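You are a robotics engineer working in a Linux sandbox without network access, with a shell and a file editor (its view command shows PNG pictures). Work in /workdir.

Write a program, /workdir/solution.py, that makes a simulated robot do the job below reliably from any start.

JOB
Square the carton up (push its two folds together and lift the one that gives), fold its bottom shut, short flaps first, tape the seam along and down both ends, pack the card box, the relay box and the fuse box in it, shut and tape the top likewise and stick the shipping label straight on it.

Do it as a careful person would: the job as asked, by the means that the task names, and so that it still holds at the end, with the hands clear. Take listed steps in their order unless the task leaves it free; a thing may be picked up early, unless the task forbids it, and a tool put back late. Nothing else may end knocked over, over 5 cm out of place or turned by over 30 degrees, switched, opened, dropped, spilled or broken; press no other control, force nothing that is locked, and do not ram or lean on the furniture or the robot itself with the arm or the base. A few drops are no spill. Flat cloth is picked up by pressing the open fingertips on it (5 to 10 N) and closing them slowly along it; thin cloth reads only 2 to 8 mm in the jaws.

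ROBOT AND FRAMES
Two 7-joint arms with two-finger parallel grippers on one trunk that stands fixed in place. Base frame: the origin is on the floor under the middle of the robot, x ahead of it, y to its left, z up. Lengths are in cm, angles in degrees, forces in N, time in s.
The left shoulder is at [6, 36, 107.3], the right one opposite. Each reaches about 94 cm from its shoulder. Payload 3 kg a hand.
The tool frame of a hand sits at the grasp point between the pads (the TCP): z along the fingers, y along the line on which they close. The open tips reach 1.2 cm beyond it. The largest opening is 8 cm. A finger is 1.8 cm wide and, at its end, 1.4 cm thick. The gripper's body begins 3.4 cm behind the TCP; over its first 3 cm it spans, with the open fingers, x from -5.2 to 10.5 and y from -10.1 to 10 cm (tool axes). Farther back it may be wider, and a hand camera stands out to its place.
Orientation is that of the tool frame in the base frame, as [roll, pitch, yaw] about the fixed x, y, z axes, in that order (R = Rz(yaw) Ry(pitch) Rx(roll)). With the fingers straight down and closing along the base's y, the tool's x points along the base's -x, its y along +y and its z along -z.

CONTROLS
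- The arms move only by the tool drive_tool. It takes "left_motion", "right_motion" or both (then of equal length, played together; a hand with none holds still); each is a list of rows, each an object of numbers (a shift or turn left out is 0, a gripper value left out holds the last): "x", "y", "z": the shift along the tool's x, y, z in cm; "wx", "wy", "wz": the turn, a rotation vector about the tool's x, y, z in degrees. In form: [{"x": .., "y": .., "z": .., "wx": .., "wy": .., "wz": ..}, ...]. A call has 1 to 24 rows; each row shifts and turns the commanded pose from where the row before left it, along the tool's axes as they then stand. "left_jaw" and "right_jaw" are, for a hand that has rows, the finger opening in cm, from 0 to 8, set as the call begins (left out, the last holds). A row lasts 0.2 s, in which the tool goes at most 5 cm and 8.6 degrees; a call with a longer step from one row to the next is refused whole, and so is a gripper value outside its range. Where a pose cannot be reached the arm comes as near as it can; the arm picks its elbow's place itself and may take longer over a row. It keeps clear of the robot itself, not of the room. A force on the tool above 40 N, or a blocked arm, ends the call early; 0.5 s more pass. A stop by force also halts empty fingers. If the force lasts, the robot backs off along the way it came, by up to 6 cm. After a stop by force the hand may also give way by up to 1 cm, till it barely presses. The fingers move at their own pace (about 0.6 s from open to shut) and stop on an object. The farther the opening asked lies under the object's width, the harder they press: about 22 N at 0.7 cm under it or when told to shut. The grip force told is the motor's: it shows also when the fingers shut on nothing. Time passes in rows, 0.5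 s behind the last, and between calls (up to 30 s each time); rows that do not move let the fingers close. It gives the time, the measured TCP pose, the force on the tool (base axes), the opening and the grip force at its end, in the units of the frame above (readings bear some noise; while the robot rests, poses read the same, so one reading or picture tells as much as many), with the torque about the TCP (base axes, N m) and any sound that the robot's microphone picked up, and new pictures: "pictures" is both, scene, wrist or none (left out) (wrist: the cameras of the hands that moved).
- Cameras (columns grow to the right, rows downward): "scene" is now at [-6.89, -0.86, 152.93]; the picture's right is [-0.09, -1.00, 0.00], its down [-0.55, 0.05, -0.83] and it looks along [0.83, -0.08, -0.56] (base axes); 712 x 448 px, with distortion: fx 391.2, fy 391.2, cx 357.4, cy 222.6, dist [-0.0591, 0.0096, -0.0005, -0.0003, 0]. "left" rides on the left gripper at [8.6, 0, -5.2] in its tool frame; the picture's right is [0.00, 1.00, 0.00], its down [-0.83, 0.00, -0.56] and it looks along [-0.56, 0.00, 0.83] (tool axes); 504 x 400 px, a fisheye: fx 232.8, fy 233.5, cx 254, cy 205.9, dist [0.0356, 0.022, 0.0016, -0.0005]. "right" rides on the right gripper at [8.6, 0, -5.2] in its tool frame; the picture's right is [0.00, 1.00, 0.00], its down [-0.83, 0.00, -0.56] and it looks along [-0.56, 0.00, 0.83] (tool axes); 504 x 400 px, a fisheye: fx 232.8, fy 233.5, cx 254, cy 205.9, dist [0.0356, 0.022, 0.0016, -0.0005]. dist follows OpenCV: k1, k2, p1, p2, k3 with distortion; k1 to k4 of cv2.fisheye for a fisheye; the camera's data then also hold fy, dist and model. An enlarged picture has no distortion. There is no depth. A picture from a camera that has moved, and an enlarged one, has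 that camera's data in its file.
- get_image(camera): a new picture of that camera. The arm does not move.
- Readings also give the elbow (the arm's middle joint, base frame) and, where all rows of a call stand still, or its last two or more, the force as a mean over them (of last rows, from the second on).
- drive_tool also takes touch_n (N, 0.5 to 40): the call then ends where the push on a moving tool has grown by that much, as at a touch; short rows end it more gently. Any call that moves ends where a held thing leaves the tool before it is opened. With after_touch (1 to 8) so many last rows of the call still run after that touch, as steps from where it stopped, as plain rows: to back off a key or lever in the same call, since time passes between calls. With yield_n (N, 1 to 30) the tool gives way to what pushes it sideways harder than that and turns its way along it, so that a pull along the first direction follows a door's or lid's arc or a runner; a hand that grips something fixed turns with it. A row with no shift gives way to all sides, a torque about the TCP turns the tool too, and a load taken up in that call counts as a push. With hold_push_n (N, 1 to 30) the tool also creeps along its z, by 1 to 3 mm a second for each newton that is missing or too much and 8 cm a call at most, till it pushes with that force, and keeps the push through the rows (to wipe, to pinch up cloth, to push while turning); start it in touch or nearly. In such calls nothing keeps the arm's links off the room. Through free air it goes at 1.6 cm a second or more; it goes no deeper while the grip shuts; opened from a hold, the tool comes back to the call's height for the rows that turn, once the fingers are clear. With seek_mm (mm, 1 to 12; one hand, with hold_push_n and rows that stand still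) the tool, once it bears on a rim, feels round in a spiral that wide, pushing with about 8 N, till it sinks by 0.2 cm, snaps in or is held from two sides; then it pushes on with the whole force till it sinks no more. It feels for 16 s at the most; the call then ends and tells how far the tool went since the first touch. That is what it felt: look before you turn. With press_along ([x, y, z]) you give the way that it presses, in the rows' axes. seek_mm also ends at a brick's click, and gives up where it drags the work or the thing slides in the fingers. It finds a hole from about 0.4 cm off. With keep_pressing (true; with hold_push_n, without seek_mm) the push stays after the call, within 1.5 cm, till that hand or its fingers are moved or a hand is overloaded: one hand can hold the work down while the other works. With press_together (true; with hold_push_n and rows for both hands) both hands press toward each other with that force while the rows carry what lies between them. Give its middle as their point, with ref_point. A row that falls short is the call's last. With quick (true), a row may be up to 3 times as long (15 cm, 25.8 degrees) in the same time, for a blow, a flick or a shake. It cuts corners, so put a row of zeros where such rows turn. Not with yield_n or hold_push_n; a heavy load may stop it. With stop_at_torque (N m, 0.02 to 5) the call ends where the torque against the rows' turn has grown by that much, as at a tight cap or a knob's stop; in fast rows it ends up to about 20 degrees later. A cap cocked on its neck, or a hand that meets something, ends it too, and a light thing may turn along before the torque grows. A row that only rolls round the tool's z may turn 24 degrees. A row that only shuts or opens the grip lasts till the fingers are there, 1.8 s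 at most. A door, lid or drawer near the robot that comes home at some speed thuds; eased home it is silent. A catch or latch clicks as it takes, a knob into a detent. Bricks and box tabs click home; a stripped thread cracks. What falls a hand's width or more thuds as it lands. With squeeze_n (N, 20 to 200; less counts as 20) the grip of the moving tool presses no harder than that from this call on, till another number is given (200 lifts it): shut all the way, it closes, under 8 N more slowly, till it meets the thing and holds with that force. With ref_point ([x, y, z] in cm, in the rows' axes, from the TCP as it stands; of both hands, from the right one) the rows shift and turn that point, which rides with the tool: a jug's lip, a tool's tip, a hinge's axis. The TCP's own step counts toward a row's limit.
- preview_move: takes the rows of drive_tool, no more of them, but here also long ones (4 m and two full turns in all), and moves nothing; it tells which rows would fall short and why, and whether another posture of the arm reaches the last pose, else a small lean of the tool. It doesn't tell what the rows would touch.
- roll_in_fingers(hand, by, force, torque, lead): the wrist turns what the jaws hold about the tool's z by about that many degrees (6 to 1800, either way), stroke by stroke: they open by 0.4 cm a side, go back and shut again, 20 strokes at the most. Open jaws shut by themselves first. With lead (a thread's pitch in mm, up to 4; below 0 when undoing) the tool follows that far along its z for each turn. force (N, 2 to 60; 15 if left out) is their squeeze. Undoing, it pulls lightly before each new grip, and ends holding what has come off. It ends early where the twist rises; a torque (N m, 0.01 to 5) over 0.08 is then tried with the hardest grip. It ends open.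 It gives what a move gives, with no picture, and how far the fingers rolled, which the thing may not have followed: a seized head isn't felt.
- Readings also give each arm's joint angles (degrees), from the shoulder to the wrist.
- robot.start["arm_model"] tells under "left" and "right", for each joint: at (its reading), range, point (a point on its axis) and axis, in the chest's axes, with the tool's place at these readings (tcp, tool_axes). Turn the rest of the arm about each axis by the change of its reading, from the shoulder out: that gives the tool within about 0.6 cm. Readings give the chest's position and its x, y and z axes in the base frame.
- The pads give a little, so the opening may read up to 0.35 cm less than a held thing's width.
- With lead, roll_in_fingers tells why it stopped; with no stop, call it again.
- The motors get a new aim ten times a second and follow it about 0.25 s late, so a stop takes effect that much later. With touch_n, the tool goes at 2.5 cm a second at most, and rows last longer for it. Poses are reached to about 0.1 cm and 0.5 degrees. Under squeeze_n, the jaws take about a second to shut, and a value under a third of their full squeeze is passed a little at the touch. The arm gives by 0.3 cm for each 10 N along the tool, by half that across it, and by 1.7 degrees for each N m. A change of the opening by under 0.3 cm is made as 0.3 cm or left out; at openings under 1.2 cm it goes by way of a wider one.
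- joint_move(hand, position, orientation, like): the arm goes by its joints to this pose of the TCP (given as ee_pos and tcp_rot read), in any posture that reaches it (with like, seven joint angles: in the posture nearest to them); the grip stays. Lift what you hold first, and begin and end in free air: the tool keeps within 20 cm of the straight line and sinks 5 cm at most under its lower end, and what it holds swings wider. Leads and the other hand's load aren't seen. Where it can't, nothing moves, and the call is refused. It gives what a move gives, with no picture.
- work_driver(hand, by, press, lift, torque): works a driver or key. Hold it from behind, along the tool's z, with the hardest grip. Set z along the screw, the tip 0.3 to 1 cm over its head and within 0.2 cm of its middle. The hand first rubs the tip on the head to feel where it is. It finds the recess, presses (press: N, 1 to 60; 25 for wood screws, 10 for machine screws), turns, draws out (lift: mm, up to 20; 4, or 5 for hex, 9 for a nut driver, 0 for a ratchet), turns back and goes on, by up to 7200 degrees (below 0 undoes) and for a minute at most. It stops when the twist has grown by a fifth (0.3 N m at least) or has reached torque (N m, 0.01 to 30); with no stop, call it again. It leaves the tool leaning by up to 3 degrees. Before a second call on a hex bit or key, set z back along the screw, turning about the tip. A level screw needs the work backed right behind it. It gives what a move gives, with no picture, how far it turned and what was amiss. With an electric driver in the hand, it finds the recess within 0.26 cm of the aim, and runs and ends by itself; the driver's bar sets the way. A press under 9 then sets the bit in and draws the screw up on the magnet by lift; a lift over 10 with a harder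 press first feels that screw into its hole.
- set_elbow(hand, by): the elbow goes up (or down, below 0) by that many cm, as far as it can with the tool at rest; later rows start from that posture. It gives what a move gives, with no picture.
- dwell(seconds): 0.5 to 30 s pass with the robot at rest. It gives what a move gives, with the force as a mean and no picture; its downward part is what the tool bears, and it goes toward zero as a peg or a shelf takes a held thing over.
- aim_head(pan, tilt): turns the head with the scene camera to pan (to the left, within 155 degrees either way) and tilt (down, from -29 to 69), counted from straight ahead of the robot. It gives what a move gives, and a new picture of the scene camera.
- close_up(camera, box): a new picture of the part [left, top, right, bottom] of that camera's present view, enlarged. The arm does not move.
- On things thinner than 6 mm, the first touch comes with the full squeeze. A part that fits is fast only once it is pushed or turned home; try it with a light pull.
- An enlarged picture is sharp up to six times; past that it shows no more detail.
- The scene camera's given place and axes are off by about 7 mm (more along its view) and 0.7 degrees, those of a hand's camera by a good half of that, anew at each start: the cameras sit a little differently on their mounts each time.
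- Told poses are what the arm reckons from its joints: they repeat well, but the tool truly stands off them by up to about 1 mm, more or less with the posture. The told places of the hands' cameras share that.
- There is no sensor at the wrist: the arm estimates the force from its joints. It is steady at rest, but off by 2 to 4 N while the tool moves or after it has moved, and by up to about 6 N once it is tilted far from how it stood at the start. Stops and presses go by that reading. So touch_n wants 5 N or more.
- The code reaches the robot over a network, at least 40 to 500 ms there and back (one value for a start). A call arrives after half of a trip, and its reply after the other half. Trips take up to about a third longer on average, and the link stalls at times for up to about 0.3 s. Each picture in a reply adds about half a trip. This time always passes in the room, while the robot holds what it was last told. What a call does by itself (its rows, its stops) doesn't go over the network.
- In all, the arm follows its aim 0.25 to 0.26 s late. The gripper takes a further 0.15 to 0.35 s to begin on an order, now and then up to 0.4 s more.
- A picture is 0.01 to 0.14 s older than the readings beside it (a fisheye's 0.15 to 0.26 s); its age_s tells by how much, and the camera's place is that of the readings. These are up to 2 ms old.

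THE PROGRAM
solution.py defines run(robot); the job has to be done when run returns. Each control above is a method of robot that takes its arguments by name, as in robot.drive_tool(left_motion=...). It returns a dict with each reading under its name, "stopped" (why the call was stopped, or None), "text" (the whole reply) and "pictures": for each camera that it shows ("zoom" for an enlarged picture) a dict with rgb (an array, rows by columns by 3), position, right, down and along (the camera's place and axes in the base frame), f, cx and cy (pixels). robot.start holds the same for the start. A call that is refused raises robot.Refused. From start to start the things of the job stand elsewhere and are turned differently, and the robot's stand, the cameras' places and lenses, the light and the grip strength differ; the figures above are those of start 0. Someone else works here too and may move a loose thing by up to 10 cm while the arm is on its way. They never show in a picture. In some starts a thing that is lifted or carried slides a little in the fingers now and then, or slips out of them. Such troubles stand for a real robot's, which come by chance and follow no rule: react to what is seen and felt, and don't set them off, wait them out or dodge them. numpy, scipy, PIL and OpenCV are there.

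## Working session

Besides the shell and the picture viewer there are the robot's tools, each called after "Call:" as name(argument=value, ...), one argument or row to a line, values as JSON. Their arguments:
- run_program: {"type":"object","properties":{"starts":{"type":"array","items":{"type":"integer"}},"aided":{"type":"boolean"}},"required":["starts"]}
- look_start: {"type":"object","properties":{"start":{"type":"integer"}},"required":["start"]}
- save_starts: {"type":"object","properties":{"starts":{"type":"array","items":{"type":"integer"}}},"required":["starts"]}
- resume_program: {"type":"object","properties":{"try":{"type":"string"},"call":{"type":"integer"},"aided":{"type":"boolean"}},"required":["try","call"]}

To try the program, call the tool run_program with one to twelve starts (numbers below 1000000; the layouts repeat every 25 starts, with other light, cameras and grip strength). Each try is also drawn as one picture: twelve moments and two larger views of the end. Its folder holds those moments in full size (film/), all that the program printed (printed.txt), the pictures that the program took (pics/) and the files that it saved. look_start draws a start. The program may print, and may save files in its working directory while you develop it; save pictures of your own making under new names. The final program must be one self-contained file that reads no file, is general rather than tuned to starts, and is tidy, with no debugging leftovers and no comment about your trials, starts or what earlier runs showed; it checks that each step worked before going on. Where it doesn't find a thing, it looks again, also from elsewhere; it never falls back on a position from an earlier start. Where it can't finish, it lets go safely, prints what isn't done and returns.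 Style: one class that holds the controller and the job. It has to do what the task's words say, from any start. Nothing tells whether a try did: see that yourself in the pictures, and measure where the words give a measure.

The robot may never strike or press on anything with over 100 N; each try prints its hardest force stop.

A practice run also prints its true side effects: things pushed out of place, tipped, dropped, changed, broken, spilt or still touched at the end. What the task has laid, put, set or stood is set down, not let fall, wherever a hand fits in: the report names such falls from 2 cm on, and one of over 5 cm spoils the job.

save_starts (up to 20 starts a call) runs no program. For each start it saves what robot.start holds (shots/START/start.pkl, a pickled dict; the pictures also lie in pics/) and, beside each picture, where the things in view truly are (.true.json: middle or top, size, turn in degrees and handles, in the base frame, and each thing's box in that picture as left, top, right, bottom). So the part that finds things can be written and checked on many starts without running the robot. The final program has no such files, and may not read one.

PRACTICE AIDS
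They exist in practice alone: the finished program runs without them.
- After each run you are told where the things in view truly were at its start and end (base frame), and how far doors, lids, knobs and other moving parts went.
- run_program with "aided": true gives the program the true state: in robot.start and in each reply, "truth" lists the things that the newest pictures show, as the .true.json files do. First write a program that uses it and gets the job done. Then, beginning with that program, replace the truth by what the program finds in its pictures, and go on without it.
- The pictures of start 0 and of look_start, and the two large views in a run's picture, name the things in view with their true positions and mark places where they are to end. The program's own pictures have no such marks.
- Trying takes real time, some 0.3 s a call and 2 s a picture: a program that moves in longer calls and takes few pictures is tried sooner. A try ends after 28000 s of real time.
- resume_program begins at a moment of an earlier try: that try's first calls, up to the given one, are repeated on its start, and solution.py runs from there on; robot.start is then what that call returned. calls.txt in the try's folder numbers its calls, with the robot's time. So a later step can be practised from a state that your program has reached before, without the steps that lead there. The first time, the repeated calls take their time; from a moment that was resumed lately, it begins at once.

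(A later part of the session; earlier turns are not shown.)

Call:
run_program(
  starts=[0,2,4,6,8,10,12,14,16,18,20,22],
  aided=true,
)

```text
start 0: the program ran to its end; ended at 1551 s after 801 calls; force stops 0; side effects: none; picture: runs/138_start0/film.png
truly, at the start (base frame, cm): card box middle [64.8, 27.5, 75.8], turned 29.0 degrees; carton inside top [72.0, -17.6, 82.8], turned -99.0 degrees; relay box middle [69.8, 1.3, 75.4], turned -180.0 degrees; fuse box middle [68.4, 10.9, 75.6], turned 76.0 degrees; shipping label middle [84.0, 4.9, 81.5], turned -79.0 degrees; carton back bottom flap middle [64.4, -33.5, 75.2], turned to 0.0 degrees (shut 90.0, open 0.0); carton front bottom flap middle [67.1, -16.8, 74.2], turned to 0.0 degrees (shut 90.0, open 0.0); carton right bottom flap middle [64.2, -37.0, 74.5], turned to -0.0 degrees (shut 90.0, open 0.0); carton left bottom flap middle [68.1, -13.3, 74.9], turned to 0.0 degrees (shut 90.0, open 0.0); carton back wall middle [73.6, -35.0, 75.2], turned to 178.0 degrees (shut 90.0, open 0.0); carton left wall middle [77.0, -14.8, 74.9], turned to 2.0 degrees (shut 90.0, open 0.0); label feeder middle [86.5, 5.4, 77.7], turned -79.0 degrees
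truly, at the end (base frame, cm): carton middle [69.9, -2.5, 79.2], turned -7.0 degrees; carton inside top [68.8, -11.2, 74.8], turned -7.0 degrees; fuse box middle [67.9, -11.2, 78.9], turned -97.0 degrees; shipping label middle [84.0, 4.9, 81.5], turned -79.0 degrees
truly, parts that move: carton back bottom flap turns from 90 (shut) to 0 (open) degrees: 0 at the start, -0.2 to 90.3 on the way, 90 at the end; carton front bottom flap turns from 90 (shut) to 0 (open) degrees: 0 at the start, 0 to 90.1 on the way, 90 at the end; carton right bottom flap turns from 90 (shut) to 0 (open) degrees: -0 at the start, -0.1 to 164.2 on the way, 89.7 at the end; carton left bottom flap turns from 90 (shut) to 0 (open) degrees: 0 at the start, 0 to 169.5 on the way, 89.7 at the end; carton back wall turns from 90 (shut) to 0 (open) degrees: 178 at the start, 46.4 to 178 on the way, 92.2 at the end; carton left wall turns from 90 (shut) to 0 (open) degrees: 2 at the start, 2 to 133.6 on the way, 87.8 at the end; carton back top flap turns from 90 (shut) to 0 (open) degrees: 0 at the start, -90.8 to 90.3 on the way, 51.6 at the end; carton front top flap turns from 90 (shut) to 0 (open) degrees: 0 at the start, -90.9 to 90.3 on the way, 51.8 at the end
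FAILED tape the top RuntimeError('given up') [('work', 1885)]
end at stage 12
drops 2 recovered 1

start 2: the program ran to its end; ended at 565 s after 340 calls; force stops 0; side effects: none; picture: runs/138_start2/film.png
truly, at the start (base frame, cm): carton middle [75.2, -18.3, 74.2], turned -106.0 degrees; card box middle [67.1, 0.8, 75.8], turned 3.0 degrees; carton inside top [70.9, -17.1, 82.8], turned -106.0 degrees; relay box middle [67.3, 8.5, 75.4], turned -4.0 degrees; fuse box middle [72.5, 20.1, 75.6], turned -163.0 degrees; shipping label middle [86.3, 7.1, 81.5], turned -77.0 degrees; carton back bottom flap middle [61.4, -32.0, 75.2], turned to 0.0 degrees (shut 90.0, open 0.0); carton right bottom flap middle [60.8, -35.5, 74.5], turned to -0.0 degrees (shut 90.0, open 0.0); carton front bottom flap middle [66.2, -15.7, 74.2], turned to 0.0 degrees (shut 90.0, open 0.0); carton left bottom flap middle [67.5, -12.4, 74.9], turned to 0.0 degrees (shut 90.0, open 0.0); carton back wall middle [70.4, -34.6, 75.2], turned to 178.0 degrees (shut 90.0, open 0.0); carton left wall middle [76.2, -15.0, 74.9], turned to 2.0 degrees (shut 90.0, open 0.0); label feeder middle [88.9, 7.7, 77.7], turned -77.0 degrees; carton back top flap middle [79.4, -37.3, 75.2], turned to 0.0 degrees (shut 90.0, open 0.0); carton front top flap middle [84.2, -21.0, 74.2], turned to 0.0 degrees (shut 90.0, open 0.0); carton left top flap middle [84.8, -17.5, 74.9], turned to 0.0 degrees (shut 90.0, open 0.0)
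truly, at the end (base frame, cm): carton middle [60.2, 6.4, 87.6], turned -166.0 degrees; card box middle [62.3, 27.0, 75.8], turned 0.0 degrees; carton inside top [62.3, -2.0, 92.1], turned -166.0 degrees; relay box middle [77.3, 30.0, 75.4], turned 0.0 degrees; fuse box middle [72.5, 20.1, 75.6], turned -163.0 degrees; shipping label middle [86.3, 7.1, 81.5], turned -77.0 degrees
truly, parts that move: carton back bottom flap turns from 90 (shut) to 0 (open) degrees: 0 at the start, 0 to 90.3 on the way, 51.2 at the end; carton right bottom flap turns from 90 (shut) to 0 (open) degrees: -0 at the start, -0 to 171.1 on the way, 89.3 at the end; carton front bottom flap turns from 90 (shut) to 0 (open) degrees: 0 at the start, 0 to 89.9 on the way, 50.9 at the end; carton left bottom flap turns from 90 (shut) to 0 (open) degrees: 0 at the start, 0 to 164.4 on the way, 87.7 at the end; carton back wall turns from 90 (shut) to 0 (open) degrees: 178 at the start, 46.7 to 178 on the way, 90.5 at the end; carton left wall turns from 90 (shut) to 0 (open) degrees: 2 at the start, 2 to 133.3 on the way, 89.5 at the end; carton back top flap turns from 90 (shut) to 0 (open) degrees: 0 at the start, -0.8 to 0.7 on the way, -0.8 at the end; carton front top flap turns from 90 (shut) to 0 (open) degrees: 0 at the start, 0 to 3.7 on the way, 1.3 at the end
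FAILED tape the bottom RuntimeError('given up') [('work', 1885)]
end at stage 6
drops 1 recovered 0

start 4: the program ran to its end; ended at 1083 s after 609 calls; force stops 0; side effects: none; picture: runs/138_start4/film.png
truly, at the start (base frame, cm): carton middle [69.7, -19.7, 74.2], turned -75.0 degrees; card box middle [68.2, -1.7, 75.8], turned -2.0 degrees; carton inside top [65.4, -20.9, 82.8], turned -75.0 degrees; relay box middle [70.2, 13.7, 75.4], turned -9.0 degrees; fuse box middle [69.3, 24.4, 75.6], turned -81.0 degrees; shipping label middle [89.8, 4.4, 81.5], turned -118.0 degrees; carton back bottom flap middle [65.2, -38.6, 75.2], turned to 0.0 degrees (shut 90.0, open 0.0); carton front bottom flap middle [60.7, -22.2, 74.2], turned to 0.0 degrees (shut 90.0, open 0.0); carton left bottom flap middle [60.1, -18.7, 74.9], turned to 0.0 degrees (shut 90.0, open 0.0); carton back wall middle [74.2, -36.1, 75.2], turned to 178.0 degrees (shut 90.0, open 0.0); carton left wall middle [68.8, -16.3, 74.9], turned to 2.0 degrees (shut 90.0, open 0.0); carton back top flap middle [83.3, -33.6, 75.2], turned to 0.0 degrees (shut 90.0, open 0.0); carton front top flap middle [78.7, -17.2, 74.2], turned to 0.0 degrees (shut 90.0, open 0.0); carton left top flap middle [77.4, -14.0, 74.9], turned to 0.0 degrees (shut 90.0, open 0.0); label feeder middle [92.1, 3.2, 77.7], turned -118.0 degrees; red tape gun middle [80.8, -56.4, 76.9], turned 0.0 degrees
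truly, at the end (base frame, cm): carton middle [68.6, -11.4, 79.2], turned -7.0 degrees; carton inside top [67.5, -20.0, 74.8], turned -7.0 degrees; shipping label middle [68.3, -15.9, 84.5], turned -98.0 degrees
truly, parts that move: carton back bottom flap turns from 90 (shut) to 0 (open) degrees: 0 at the start, -0.2 to 90.3 on the way, 90 at the end; carton front bottom flap turns from 90 (shut) to 0 (open) degrees: 0 at the start, 0 to 90.3 on the way, 90 at the end; carton left bottom flap turns from 90 (shut) to 0 (open) degrees: 0 at the start, 0 to 162.4 on the way, 89.7 at the end; carton back wall turns from 90 (shut) to 0 (open) degrees: 178 at the start, 46.8 to 178 on the way, 90.5 at the end; carton left wall turns from 90 (shut) to 0 (open) degrees: 2 at the start, 2 to 133.2 on the way, 89.5 at the end; carton back top flap turns from 90 (shut) to 0 (open) degrees: 0 at the start, -91.2 to 90.3 on the way, 90 at the end; carton front top flap turns from 90 (shut) to 0 (open) degrees: 0 at the start, -90.7 to 90.3 on the way, 90.2 at the end; carton left top flap turns from 90 (shut) to 0 (open) degrees: 0 at the start, 0 to 126.6 on the way, 89.9 at the end
end at stage 16
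drops 1 recovered 1

start 6: the program ran to its end; ended at 1597 s after 765 calls; force stops 0; side effects: none; picture: runs/138_start6/film.png
truly, at the start (base frame, cm): carton middle [66.1, -23.3, 74.2], turned -87.0 degrees; card box middle [70.3, -0.7, 75.8], turned 2.0 degrees; carton inside top [61.6, -23.5, 82.8], turned -87.0 degrees; relay box middle [67.5, 24.6, 75.4], turned -122.0 degrees; fuse box middle [62.8, 9.2, 75.6], turned -171.0 degrees; shipping label middle [88.3, 2.1, 81.5], turned -55.0 degrees; carton back bottom flap middle [57.7, -40.7, 75.2], turned to 0.0 degrees (shut 90.0, open 0.0); carton back wall middle [67.0, -40.2, 75.2], turned to 178.0 degrees (shut 90.0, open 0.0); carton front bottom flap middle [56.7, -23.8, 74.2], turned to 0.0 degrees (shut 90.0, open 0.0); carton left bottom flap middle [56.9, -20.3, 74.9], turned to 0.0 degrees (shut 90.0, open 0.0); carton left wall middle [65.9, -19.8, 74.9], turned to 2.0 degrees (shut 90.0, open 0.0); carton back top flap middle [76.4, -39.7, 75.2], turned to 0.0 degrees (shut 90.0, open 0.0); carton front top flap middle [75.5, -22.7, 74.2], turned to 0.0 degrees (shut 90.0, open 0.0); carton left top flap middle [74.9, -19.3, 74.9], turned to 0.0 degrees (shut 90.0, open 0.0); label feeder middle [90.5, 3.6, 77.7], turned -55.0 degrees
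truly, at the end (base frame, cm): carton middle [68.4, -10.7, 79.2], turned -5.0 degrees; shipping label middle [68.6, -15.2, 84.5], turned -96.0 degrees
truly, parts that move: carton back bottom flap turns from 90 (shut) to 0 (open) degrees: 0 at the start, 0 to 90.3 on the way, 90 at the end; carton back wall turns from 90 (shut) to 0 (open) degrees: 178 at the start, 47.3 to 178 on the way, 92 at the end; carton front bottom flap turns from 90 (shut) to 0 (open) degrees: 0 at the start, 0 to 90.3 on the way, 90 at the end; carton left bottom flap turns from 90 (shut) to 0 (open) degrees: 0 at the start, 0 to 164.8 on the way, 89.7 at the end; carton left wall turns from 90 (shut) to 0 (open) degrees: 2 at the start, 2 to 132.7 on the way, 88 at the end; carton back top flap turns from 90 (shut) to 0 (open) degrees: 0 at the start, -91.7 to 90.3 on the way, 89.9 at the end; carton front top flap turns from 90 (shut) to 0 (open) degrees: 0 at the start, -91.3 to 90.3 on the way, 90.2 at the end; carton left top flap turns from 90 (shut) to 0 (open) degrees: 0 at the start, -1.5 to 128.4 on the way, 89.9 at the end
end at stage 16
drops 2 recovered 2

start 8: the program ran to its end; ended at 1735 s after 910 calls; force stops 0; side effects: none; picture: runs/138_start8/film.png
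truly, at the start (base frame, cm): carton middle [73.1, -32.5, 74.2], turned -78.0 degrees; card box middle [66.6, 8.6, 75.8], turned -179.0 degrees; carton inside top [68.7, -33.4, 82.8], turned -78.0 degrees; relay box middle [62.1, -2.2, 75.4], turned 4.0 degrees; fuse box middle [81.5, 12.0, 75.6], turned 134.0 degrees; shipping label middle [86.8, -3.4, 81.5], turned -98.0 degrees; carton left bottom flap middle [63.5, -31.0, 74.9], turned to 0.0 degrees (shut 90.0, open 0.0); carton front bottom flap middle [63.9, -34.5, 74.2], turned to 0.0 degrees (shut 90.0, open 0.0); carton back bottom flap middle [67.5, -51.1, 75.2], turned to 0.0 degrees (shut 90.0, open 0.0); carton left wall middle [72.3, -29.0, 74.9], turned to 2.0 degrees (shut 90.0, open 0.0); label feeder middle [89.3, -3.7, 77.7], turned -98.0 degrees; carton back wall middle [76.7, -49.1, 75.2], turned to 178.0 degrees (shut 90.0, open 0.0); carton left top flap middle [81.1, -27.1, 74.9], turned to 0.0 degrees (shut 90.0, open 0.0)
truly, at the end (base frame, cm): carton middle [68.0, -10.9, 79.2], turned -5.0 degrees; shipping label middle [68.2, -15.3, 84.5], turned -95.0 degrees
truly, parts that move: carton left bottom flap turns from 90 (shut) to 0 (open) degrees: 0 at the start, 0 to 165.8 on the way, 89.8 at the end; carton front bottom flap turns from 90 (shut) to 0 (open) degrees: 0 at the start, -0.2 to 90.3 on the way, 90 at the end; carton back bottom flap turns from 90 (shut) to 0 (open) degrees: 0 at the start, -0.4 to 90.1 on the way, 90 at the end; carton left wall turns from 90 (shut) to 0 (open) degrees: 2 at the start, 2 to 133.9 on the way, 87.8 at the end; carton back wall turns from 90 (shut) to 0 (open) degrees: 178 at the start, 46.1 to 178 on the way, 92.2 at the end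; carton left top flap turns from 90 (shut) to 0 (open) degrees: 0 at the start, 0 to 128 on the way, 89.9 at the end; carton front top flap turns from 90 (shut) to 0 (open) degrees: 0 at the start, -90.8 to 90.3 on the way, 90.2 at the end; carton back top flap turns from 90 (shut) to 0 (open) degrees: 0 at the start, -90.5 to 90.3 on the way, 90 at the end
end at stage 16
drops 1 recovered 1

start 10: the program ran to its end; ended at 623 s after 335 calls; force stops 1, the hardest at 40 N; side effects: none; picture: runs/138_start10/film.png
truly, at the start (base frame, cm): carton middle [73.8, -13.5, 74.2], turned -90.0 degrees; card box middle [68.3, 5.0, 75.8], turned 4.0 degrees; carton inside top [69.3, -13.5, 82.8], turned -90.0 degrees; relay box middle [65.6, 23.7, 75.4], turned 89.0 degrees; fuse box middle [79.4, 20.5, 75.6], turned 2.0 degrees; shipping label middle [86.8, 11.0, 81.5], turned -90.0 degrees; carton back bottom flap middle [64.4, -30.5, 75.2], turned to 0.0 degrees (shut 90.0, open 0.0); carton right bottom flap middle [64.8, -34.0, 74.5], turned to -0.0 degrees (shut 90.0, open 0.0); carton back wall middle [73.8, -30.5, 75.2], turned to 178.0 degrees (shut 90.0, open 0.0); carton front bottom flap middle [64.4, -13.5, 74.2], turned to 0.0 degrees (shut 90.0, open 0.0); carton left bottom flap middle [64.8, -10.0, 74.9], turned to 0.0 degrees (shut 90.0, open 0.0); carton left wall middle [73.8, -10.0, 74.9], turned to 2.0 degrees (shut 90.0, open 0.0); carton back top flap middle [83.2, -30.5, 75.2], turned to 0.0 degrees (shut 90.0, open 0.0); carton front top flap middle [83.2, -13.5, 74.2], turned to 0.0 degrees (shut 90.0, open 0.0); carton left top flap middle [82.8, -10.0, 74.9], turned to 0.0 degrees (shut 90.0, open 0.0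); red tape gun middle [75.7, -55.6, 76.9], turned 10.0 degrees
truly, at the end (base frame, cm): carton middle [60.0, 6.3, 87.6], turned -166.0 degrees; card box middle [68.4, 35.3, 75.8], turned 0.0 degrees; carton inside top [62.2, -2.1, 92.1], turned -166.0 degrees; relay box middle [65.6, 24.7, 75.4], turned 0.0 degrees; fuse box middle [79.4, 20.5, 75.6], turned 2.0 degrees; shipping label middle [86.8, 11.0, 81.5], turned -90.0 degrees
truly, parts that move: carton back bottom flap turns from 90 (shut) to 0 (open) degrees: 0 at the start, -0.1 to 90.3 on the way, 50.7 at the end; carton right bottom flap turns from 90 (shut) to 0 (open) degrees: -0 at the start, -0 to 162.2 on the way, 88.4 at the end; carton back wall turns from 90 (shut) to 0 (open) degrees: 178 at the start, 45.9 to 178 on the way, 88.7 at the end; carton front bottom flap turns from 90 (shut) to 0 (open) degrees: 0 at the start, 0 to 90.3 on the way, 50.8 at the end; carton left bottom flap turns from 90 (shut) to 0 (open) degrees: 0 at the start, 0 to 171.4 on the way, 89.9 at the end; carton left wall turns from 90 (shut) to 0 (open) degrees: 2 at the start, 2 to 134.1 on the way, 91.3 at the end; carton back top flap turns from 90 (shut) to 0 (open) degrees: 0 at the start, -1 to 0.7 on the way, -0.5 at the end; carton front top flap turns from 90 (shut) to 0 (open) degrees: 0 at the start, 0 to 6.6 on the way, 1.8 at the end
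FAILED tape the bottom RuntimeError('given up') [('work', 1885)]
end at stage 6
drops 1 recovered 0

start 12: the program ran to its end; ended at 1472 s after 852 calls; force stops 0; side effects: none; picture: runs/138_start12/film.png
truly, at the start (base frame, cm): carton middle [73.8, -18.5, 74.2], turned -90.0 degrees; card box middle [68.3, 0.0, 75.8], turned 4.0 degrees; carton inside top [69.3, -18.5, 82.8], turned -90.0 degrees; relay box middle [62.1, 16.6, 75.4], turned 14.0 degrees; fuse box middle [76.8, 23.3, 75.6], turned -42.0 degrees; shipping label middle [86.8, 6.0, 81.5], turned -90.0 degrees; carton back bottom flap middle [64.4, -35.5, 75.2], turned to 0.0 degrees (shut 90.0, open 0.0); carton front bottom flap middle [64.4, -18.5, 74.2], turned to 0.0 degrees (shut 90.0, open 0.0); carton right bottom flap middle [64.8, -39.0, 74.5], turned to -0.0 degrees (shut 90.0, open 0.0); carton left bottom flap middle [64.8, -15.0, 74.9], turned to 0.0 degrees (shut 90.0, open 0.0); carton back wall middle [73.8, -35.5, 75.2], turned to 178.0 degrees (shut 90.0, open 0.0); carton left wall middle [73.8, -15.0, 74.9], turned to 2.0 degrees (shut 90.0, open 0.0); label feeder middle [89.4, 6.0, 77.7], turned -90.0 degrees; carton back top flap middle [83.2, -35.5, 75.2], turned to 0.0 degrees (shut 90.0, open 0.0); carton front top flap middle [83.2, -18.5, 74.2], turned to 0.0 degrees (shut 90.0, open 0.0)
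truly, at the end (base frame, cm): carton middle [70.5, -16.7, 79.2], turned -30.0 degrees; fuse box middle [65.3, -23.8, 78.7], turned -120.0 degrees; shipping label middle [86.8, 6.0, 81.5], turned -90.0 degrees; carton back top flap middle [63.9, -29.5, 87.5], turned to 42.6 degrees (shut 90.0, open 0.0); red tape gun middle [69.0, -60.0, 76.9], turned -15.0 degrees
truly, parts that move: carton back bottom flap turns from 90 (shut) to 0 (open) degrees: 0 at the start, -0.1 to 90.3 on the way, 90 at the end; carton front bottom flap turns from 90 (shut) to 0 (open) degrees: 0 at the start, 0 to 90.3 on the way, 90 at the end; carton right bottom flap turns from 90 (shut) to 0 (open) degrees: -0 at the start, -0 to 170.2 on the way, 89.7 at the end; carton left bottom flap turns from 90 (shut) to 0 (open) degrees: 0 at the start, 0 to 164.8 on the way, 89.7 at the end; carton back wall turns from 90 (shut) to 0 (open) degrees: 178 at the start, 47.1 to 178 on the way, 92.2 at the end; carton left wall turns from 90 (shut) to 0 (open) degrees: 2 at the start, 2 to 132.9 on the way, 87.8 at the end; carton back top flap turns from 90 (shut) to 0 (open) degrees: 0 at the start, -90.8 to 90.2 on the way, 42.6 at the end; carton front top flap turns from 90 (shut) to 0 (open) degrees: 0 at the start, -90.9 to 90.2 on the way, 51 at the end
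FAILED tape the top RuntimeError('given up') [('work', 1885)]
end at stage 12
drops 2 recovered 2

start 14: the program ran to its end; ended at 2030 s after 1078 calls; force stops 0; side effects: none; picture: runs/138_start14/film.png
truly, at the start (base frame, cm): carton middle [69.3, -21.7, 74.2], turned -94.0 degrees; card box middle [64.1, -0.5, 75.8], turned -177.0 degrees; carton inside top [64.8, -21.4, 82.8], turned -94.0 degrees; relay box middle [68.8, 8.3, 75.4], turned -4.0 degrees; fuse box middle [68.7, 20.7, 75.6], turned -135.0 degrees; shipping label middle [82.9, 9.6, 81.5], turned -100.0 degrees; carton back bottom flap middle [58.7, -38.0, 75.2], turned to 0.0 degrees (shut 90.0, open 0.0); carton back wall middle [68.1, -38.6, 75.2], turned to 178.0 degrees (shut 90.0, open 0.0); carton front bottom flap middle [59.9, -21.0, 74.2], turned to 0.0 degrees (shut 90.0, open 0.0); carton left bottom flap middle [60.6, -17.5, 74.9], turned to 0.0 degrees (shut 90.0, open 0.0); carton left wall middle [69.5, -18.2, 74.9], turned to 2.0 degrees (shut 90.0, open 0.0); carton back top flap middle [77.5, -39.3, 75.2], turned to 0.0 degrees (shut 90.0, open 0.0); carton front top flap middle [78.6, -22.3, 74.2], turned to 0.0 degrees (shut 90.0, open 0.0); carton left top flap middle [78.5, -18.8, 74.9], turned to 0.0 degrees (shut 90.0, open 0.0); label feeder middle [85.5, 9.1, 77.7], turned -100.0 degrees
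truly, at the end (base frame, cm): carton middle [68.7, -10.5, 79.2], turned -3.0 degrees; shipping label middle [82.9, 9.6, 81.5], turned -100.0 degrees
truly, parts that move: carton back bottom flap turns from 90 (shut) to 0 (open) degrees: 0 at the start, 0 to 90.3 on the way, 90 at the end; carton back wall turns from 90 (shut) to 0 (open) degrees: 178 at the start, 46.9 to 178 on the way, 92.2 at the end; carton front bottom flap turns from 90 (shut) to 0 (open) degrees: 0 at the start, 0 to 90.3 on the way, 90.1 at the end; carton left bottom flap turns from 90 (shut) to 0 (open) degrees: 0 at the start, 0 to 170.6 on the way, 89.8 at the end; carton left wall turns from 90 (shut) to 0 (open) degrees: 2 at the start, 2 to 133.1 on the way, 87.8 at the end; carton back top flap turns from 90 (shut) to 0 (open) degrees: 0 at the start, -91.4 to 90.3 on the way, 51.6 at the end; carton front top flap turns from 90 (shut) to 0 (open) degrees: 0 at the start, -91 to 90.3 on the way, 51.7 at the end; carton left top flap turns from 90 (shut) to 0 (open) degrees: 0 at the start, 0 to 127.4 on the way, 88.9 at the end
FAILED tape the top RuntimeError('given up') [('work', 1885)]
end at stage 12
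drops 1 recovered 1

start 16: the program ran to its end; ended at 601 s after 367 calls; force stops 14, the hardest at 63 N; side effects: none; picture: runs/138_start16/film.png
truly, at the start (base frame, cm): carton middle [69.7, -27.0, 74.2], turned -82.0 degrees; card box middle [69.3, 1.6, 75.8], turned -50.0 degrees; carton inside top [65.3, -27.6, 82.8], turned -82.0 degrees; relay box middle [84.8, 20.2, 75.4], turned 153.0 degrees; fuse box middle [67.5, 18.3, 75.6], turned 85.0 degrees; shipping label middle [88.6, -2.7, 81.5], turned -89.0 degrees; carton left bottom flap middle [60.3, -24.8, 74.9], turned to 0.0 degrees (shut 90.0, open 0.0); carton front bottom flap middle [60.4, -28.3, 74.2], turned to 0.0 degrees (shut 90.0, open 0.0); carton back bottom flap middle [62.8, -45.2, 75.2], turned to 0.0 degrees (shut 90.0, open 0.0); carton left wall middle [69.2, -23.5, 74.9], turned to 2.0 degrees (shut 90.0, open 0.0); carton back wall middle [72.1, -43.8, 75.2], turned to 178.0 degrees (shut 90.0, open 0.0)
truly, at the end (base frame, cm): carton middle [70.7, -12.8, 87.6], turned 169.0 degrees; card box middle [68.9, 28.5, 75.8], turned 0.0 degrees; carton inside top [69.1, -21.3, 92.1], turned 169.0 degrees; relay box middle [84.8, 20.2, 75.4], turned 153.0 degrees; fuse box middle [76.4, 13.5, 75.6], turned 90.0 degrees; shipping label middle [88.6, -2.7, 81.5], turned -89.0 degrees; carton back bottom flap middle [67.7, -28.6, 96.8], turned to 17.2 degrees (shut 90.0, open 0.0)
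truly, parts that move: carton left bottom flap turns from 90 (shut) to 0 (open) degrees: 0 at the start, 0 to 172 on the way, 89.9 at the end; carton front bottom flap turns from 90 (shut) to 0 (open) degrees: 0 at the start, 0 to 26.7 on the way, 14.4 at the end; carton back bottom flap turns from 90 (shut) to 0 (open) degrees: 0 at the start, 0 to 30.8 on the way, 17.2 at the end; carton left wall turns from 90 (shut) to 0 (open) degrees: 2 at the start, 2 to 133.7 on the way, 90 at the end; carton back wall turns from 90 (shut) to 0 (open) degrees: 178 at the start, 46.3 to 178 on the way, 90 at the end; carton back top flap turns from 90 (shut) to 0 (open) degrees: 0 at the start, -1.5 to 3.3 on the way, 1.5 at the end; carton front top flap turns from 90 (shut) to 0 (open) degrees: 0 at the start, 0 to 2.1 on the way, 1.5 at the end; carton left top flap turns from 90 (shut) to 0 (open) degrees: 0 at the start, 0 to 0 on the way, 0 at the end
FAILED fold the long bottom flaps RuntimeError('given up') [('work', 1885)]
end at stage 5
drops 0 recovered 0

start 18: the program ran to its end; ended at 1559 s after 892 calls; force stops 0; side effects: none; picture: runs/138_start18/film.png
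truly, at the start (base frame, cm): carton middle [69.9, -27.3, 74.2], turned -89.0 degrees; card box middle [74.3, -6.1, 75.8], turned 11.0 degrees; carton inside top [65.5, -27.4, 82.8], turned -89.0 degrees; relay box middle [64.8, 4.5, 75.4], turned 12.0 degrees; fuse box middle [77.6, 13.2, 75.6], turned 27.0 degrees; shipping label middle [88.8, -3.1, 81.5], turned -70.0 degrees; carton front bottom flap middle [60.5, -27.4, 74.2], turned to 0.0 degrees (shut 90.0, open 0.0); carton left bottom flap middle [60.9, -23.9, 74.9], turned to 0.0 degrees (shut 90.0, open 0.0); carton back bottom flap middle [60.7, -44.4, 75.2], turned to 0.0 degrees (shut 90.0, open 0.0); carton right bottom flap middle [61.1, -47.9, 74.5], turned to -0.0 degrees (shut 90.0, open 0.0); carton left wall middle [69.9, -23.8, 74.9], turned to 2.0 degrees (shut 90.0, open 0.0); carton back wall middle [70.1, -44.3, 75.2], turned to 178.0 degrees (shut 90.0, open 0.0); label feeder middle [91.3, -2.3, 77.7], turned -70.0 degrees
truly, at the end (base frame, cm): carton middle [70.6, -16.9, 79.2], turned -30.0 degrees; fuse box middle [65.4, -24.0, 78.7], turned -120.0 degrees; shipping label middle [88.8, -3.1, 81.5], turned -70.0 degrees; carton back top flap middle [64.1, -29.6, 87.4], turned to 45.1 degrees (shut 90.0, open 0.0); red tape gun middle [69.0, -60.0, 76.9], turned -15.0 degrees
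truly, parts that move: carton front bottom flap turns from 90 (shut) to 0 (open) degrees: 0 at the start, 0 to 90.3 on the way, 90 at the end; carton left bottom flap turns from 90 (shut) to 0 (open) degrees: 0 at the start, 0 to 170.7 on the way, 89.7 at the end; carton back bottom flap turns from 90 (shut) to 0 (open) degrees: 0 at the start, -0.2 to 90.3 on the way, 90 at the end; carton right bottom flap turns from 90 (shut) to 0 (open) degrees: -0 at the start, -0 to 162.9 on the way, 89.7 at the end; carton left wall turns from 90 (shut) to 0 (open) degrees: 2 at the start, 2 to 133 on the way, 87.8 at the end; carton back wall turns from 90 (shut) to 0 (open) degrees: 178 at the start, 47 to 178 on the way, 92.2 at the end; carton back top flap turns from 90 (shut) to 0 (open) degrees: 0 at the start, -90.7 to 90.3 on the way, 45.1 at the end; carton front top flap turns from 90 (shut) to 0 (open) degrees: 0 at the start, -91 to 90.3 on the way, 51 at the end
FAILED tape the top RuntimeError('given up') [('work', 1885)]
end at stage 12
drops 2 recovered 2

start 20: the program ran to its end; ended at 1481 s after 823 calls; force stops 0; side effects: none; picture: runs/138_start20/film.png
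truly, at the start (base frame, cm): carton middle [73.8, -18.5, 74.2], turned -90.0 degrees; card box middle [68.3, 0.0, 75.8], turned 4.0 degrees; carton inside top [69.3, -18.5, 82.8], turned -90.0 degrees; relay box middle [80.4, 19.7, 75.4], turned -148.0 degrees; fuse box middle [61.8, 19.5, 75.6], turned 165.0 degrees; shipping label middle [86.8, 6.0, 81.5], turned -90.0 degrees; carton back bottom flap middle [64.4, -35.5, 75.2], turned to 0.0 degrees (shut 90.0, open 0.0); carton front bottom flap middle [64.4, -18.5, 74.2], turned to 0.0 degrees (shut 90.0, open 0.0); carton back wall middle [73.8, -35.5, 75.2], turned to 178.0 degrees (shut 90.0, open 0.0); carton left bottom flap middle [64.8, -15.0, 74.9], turned to 0.0 degrees (shut 90.0, open 0.0); carton left wall middle [73.8, -15.0, 74.9], turned to 2.0 degrees (shut 90.0, open 0.0); carton back top flap middle [83.2, -35.5, 75.2], turned to 0.0 degrees (shut 90.0, open 0.0); carton front top flap middle [83.2, -18.5, 74.2], turned to 0.0 degrees (shut 90.0, open 0.0); carton left top flap middle [82.8, -15.0, 74.9], turned to 0.0 degrees (shut 90.0, open 0.0); label feeder middle [89.4, 6.0, 77.7], turned -90.0 degrees; red tape gun middle [75.7, -60.6, 76.9], turned 10.0 degrees
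truly, at the end (base frame, cm): carton middle [68.5, -11.4, 79.2], turned -7.0 degrees; carton inside top [67.5, -20.0, 74.8], turned -7.0 degrees; shipping label middle [68.1, -15.9, 84.5], turned -98.0 degrees
truly, parts that move: carton back bottom flap turns from 90 (shut) to 0 (open) degrees: 0 at the start, -0.2 to 90.1 on the way, 90 at the end; carton front bottom flap turns from 90 (shut) to 0 (open) degrees: 0 at the start, 0 to 90.3 on the way, 90 at the end; carton back wall turns from 90 (shut) to 0 (open) degrees: 178 at the start, 46.9 to 178 on the way, 91.9 at the end; carton left bottom flap turns from 90 (shut) to 0 (open) degrees: 0 at the start, 0 to 162.6 on the way, 89.7 at the end; carton left wall turns from 90 (shut) to 0 (open) degrees: 2 at the start, 2 to 133.1 on the way, 88.1 at the end; carton back top flap turns from 90 (shut) to 0 (open) degrees: 0 at the start, -91.4 to 90.3 on the way, 90 at the end; carton front top flap turns from 90 (shut) to 0 (open) degrees: 0 at the start, -89.8 to 90.3 on the way, 90.2 at the end; carton left top flap turns from 90 (shut) to 0 (open) degrees: 0 at the start, 0 to 126.4 on the way, 89.9 at the end
end at stage 16
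drops 2 recovered 2

start 22: the program ran to its end; ended at 1484 s after 821 calls; force stops 1, the hardest at 40 N; side effects: none; picture: runs/138_start22/film.png
truly, at the start (base frame, cm): carton middle [74.6, -23.2, 74.2], turned -97.0 degrees; card box middle [75.5, 4.4, 75.8], turned 74.0 degrees; carton inside top [70.2, -22.7, 82.8], turned -97.0 degrees; relay box middle [62.7, 12.7, 75.4], turned 135.0 degrees; fuse box middle [69.4, 24.1, 75.6], turned 167.0 degrees; shipping label middle [88.0, 7.9, 81.5], turned -80.0 degrees; carton back bottom flap middle [63.2, -39.0, 75.2], turned to 0.0 degrees (shut 90.0, open 0.0); carton front bottom flap middle [65.3, -22.1, 74.2], turned to 0.0 degrees (shut 90.0, open 0.0); carton left bottom flap middle [66.1, -18.7, 74.9], turned to 0.0 degrees (shut 90.0, open 0.0); carton right bottom flap middle [63.2, -42.5, 74.5], turned to -0.0 degrees (shut 90.0, open 0.0); carton back wall middle [72.5, -40.1, 75.2], turned to 178.0 degrees (shut 90.0, open 0.0); carton left wall middle [75.0, -19.8, 74.9], turned to 2.0 degrees (shut 90.0, open 0.0); carton back top flap middle [81.9, -41.3, 75.2], turned to 0.0 degrees (shut 90.0, open 0.0); label feeder middle [90.6, 8.4, 77.7], turned -80.0 degrees; carton front top flap middle [83.9, -24.4, 74.2], turned to 0.0 degrees (shut 90.0, open 0.0); carton left top flap middle [84.0, -20.9, 74.9], turned to 0.0 degrees (shut 90.0, open 0.0)
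truly, at the end (base frame, cm): carton middle [68.9, -11.4, 79.2], turned -7.0 degrees; shipping label middle [68.7, -15.8, 84.5], turned -97.0 degrees
truly, parts that move: carton back bottom flap turns from 90 (shut) to 0 (open) degrees: 0 at the start, 0 to 90.3 on the way, 90 at the end; carton front bottom flap turns from 90 (shut) to 0 (open) degrees: 0 at the start, 0 to 90.3 on the way, 90 at the end; carton left bottom flap turns from 90 (shut) to 0 (open) degrees: 0 at the start, 0 to 166.1 on the way, 89.7 at the end; carton right bottom flap turns from 90 (shut) to 0 (open) degrees: -0 at the start, -0.1 to 167.2 on the way, 89.7 at the end; carton back wall turns from 90 (shut) to 0 (open) degrees: 178 at the start, 46.9 to 178 on the way, 91.3 at the end; carton left wall turns from 90 (shut) to 0 (open) degrees: 2 at the start, 2 to 133.1 on the way, 88.7 at the end; carton back top flap turns from 90 (shut) to 0 (open) degrees: 0 at the start, -90.6 to 90.1 on the way, 90 at the end; carton front top flap turns from 90 (shut) to 0 (open) degrees: 0 at the start, -90.9 to 90.3 on the way, 90.2 at the end
The hands are not clear: stopped in row 3 (right hand): the held thing left the tool; the commanded pose is now the measured one
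end at stage 16
drops 2 recovered 2
```

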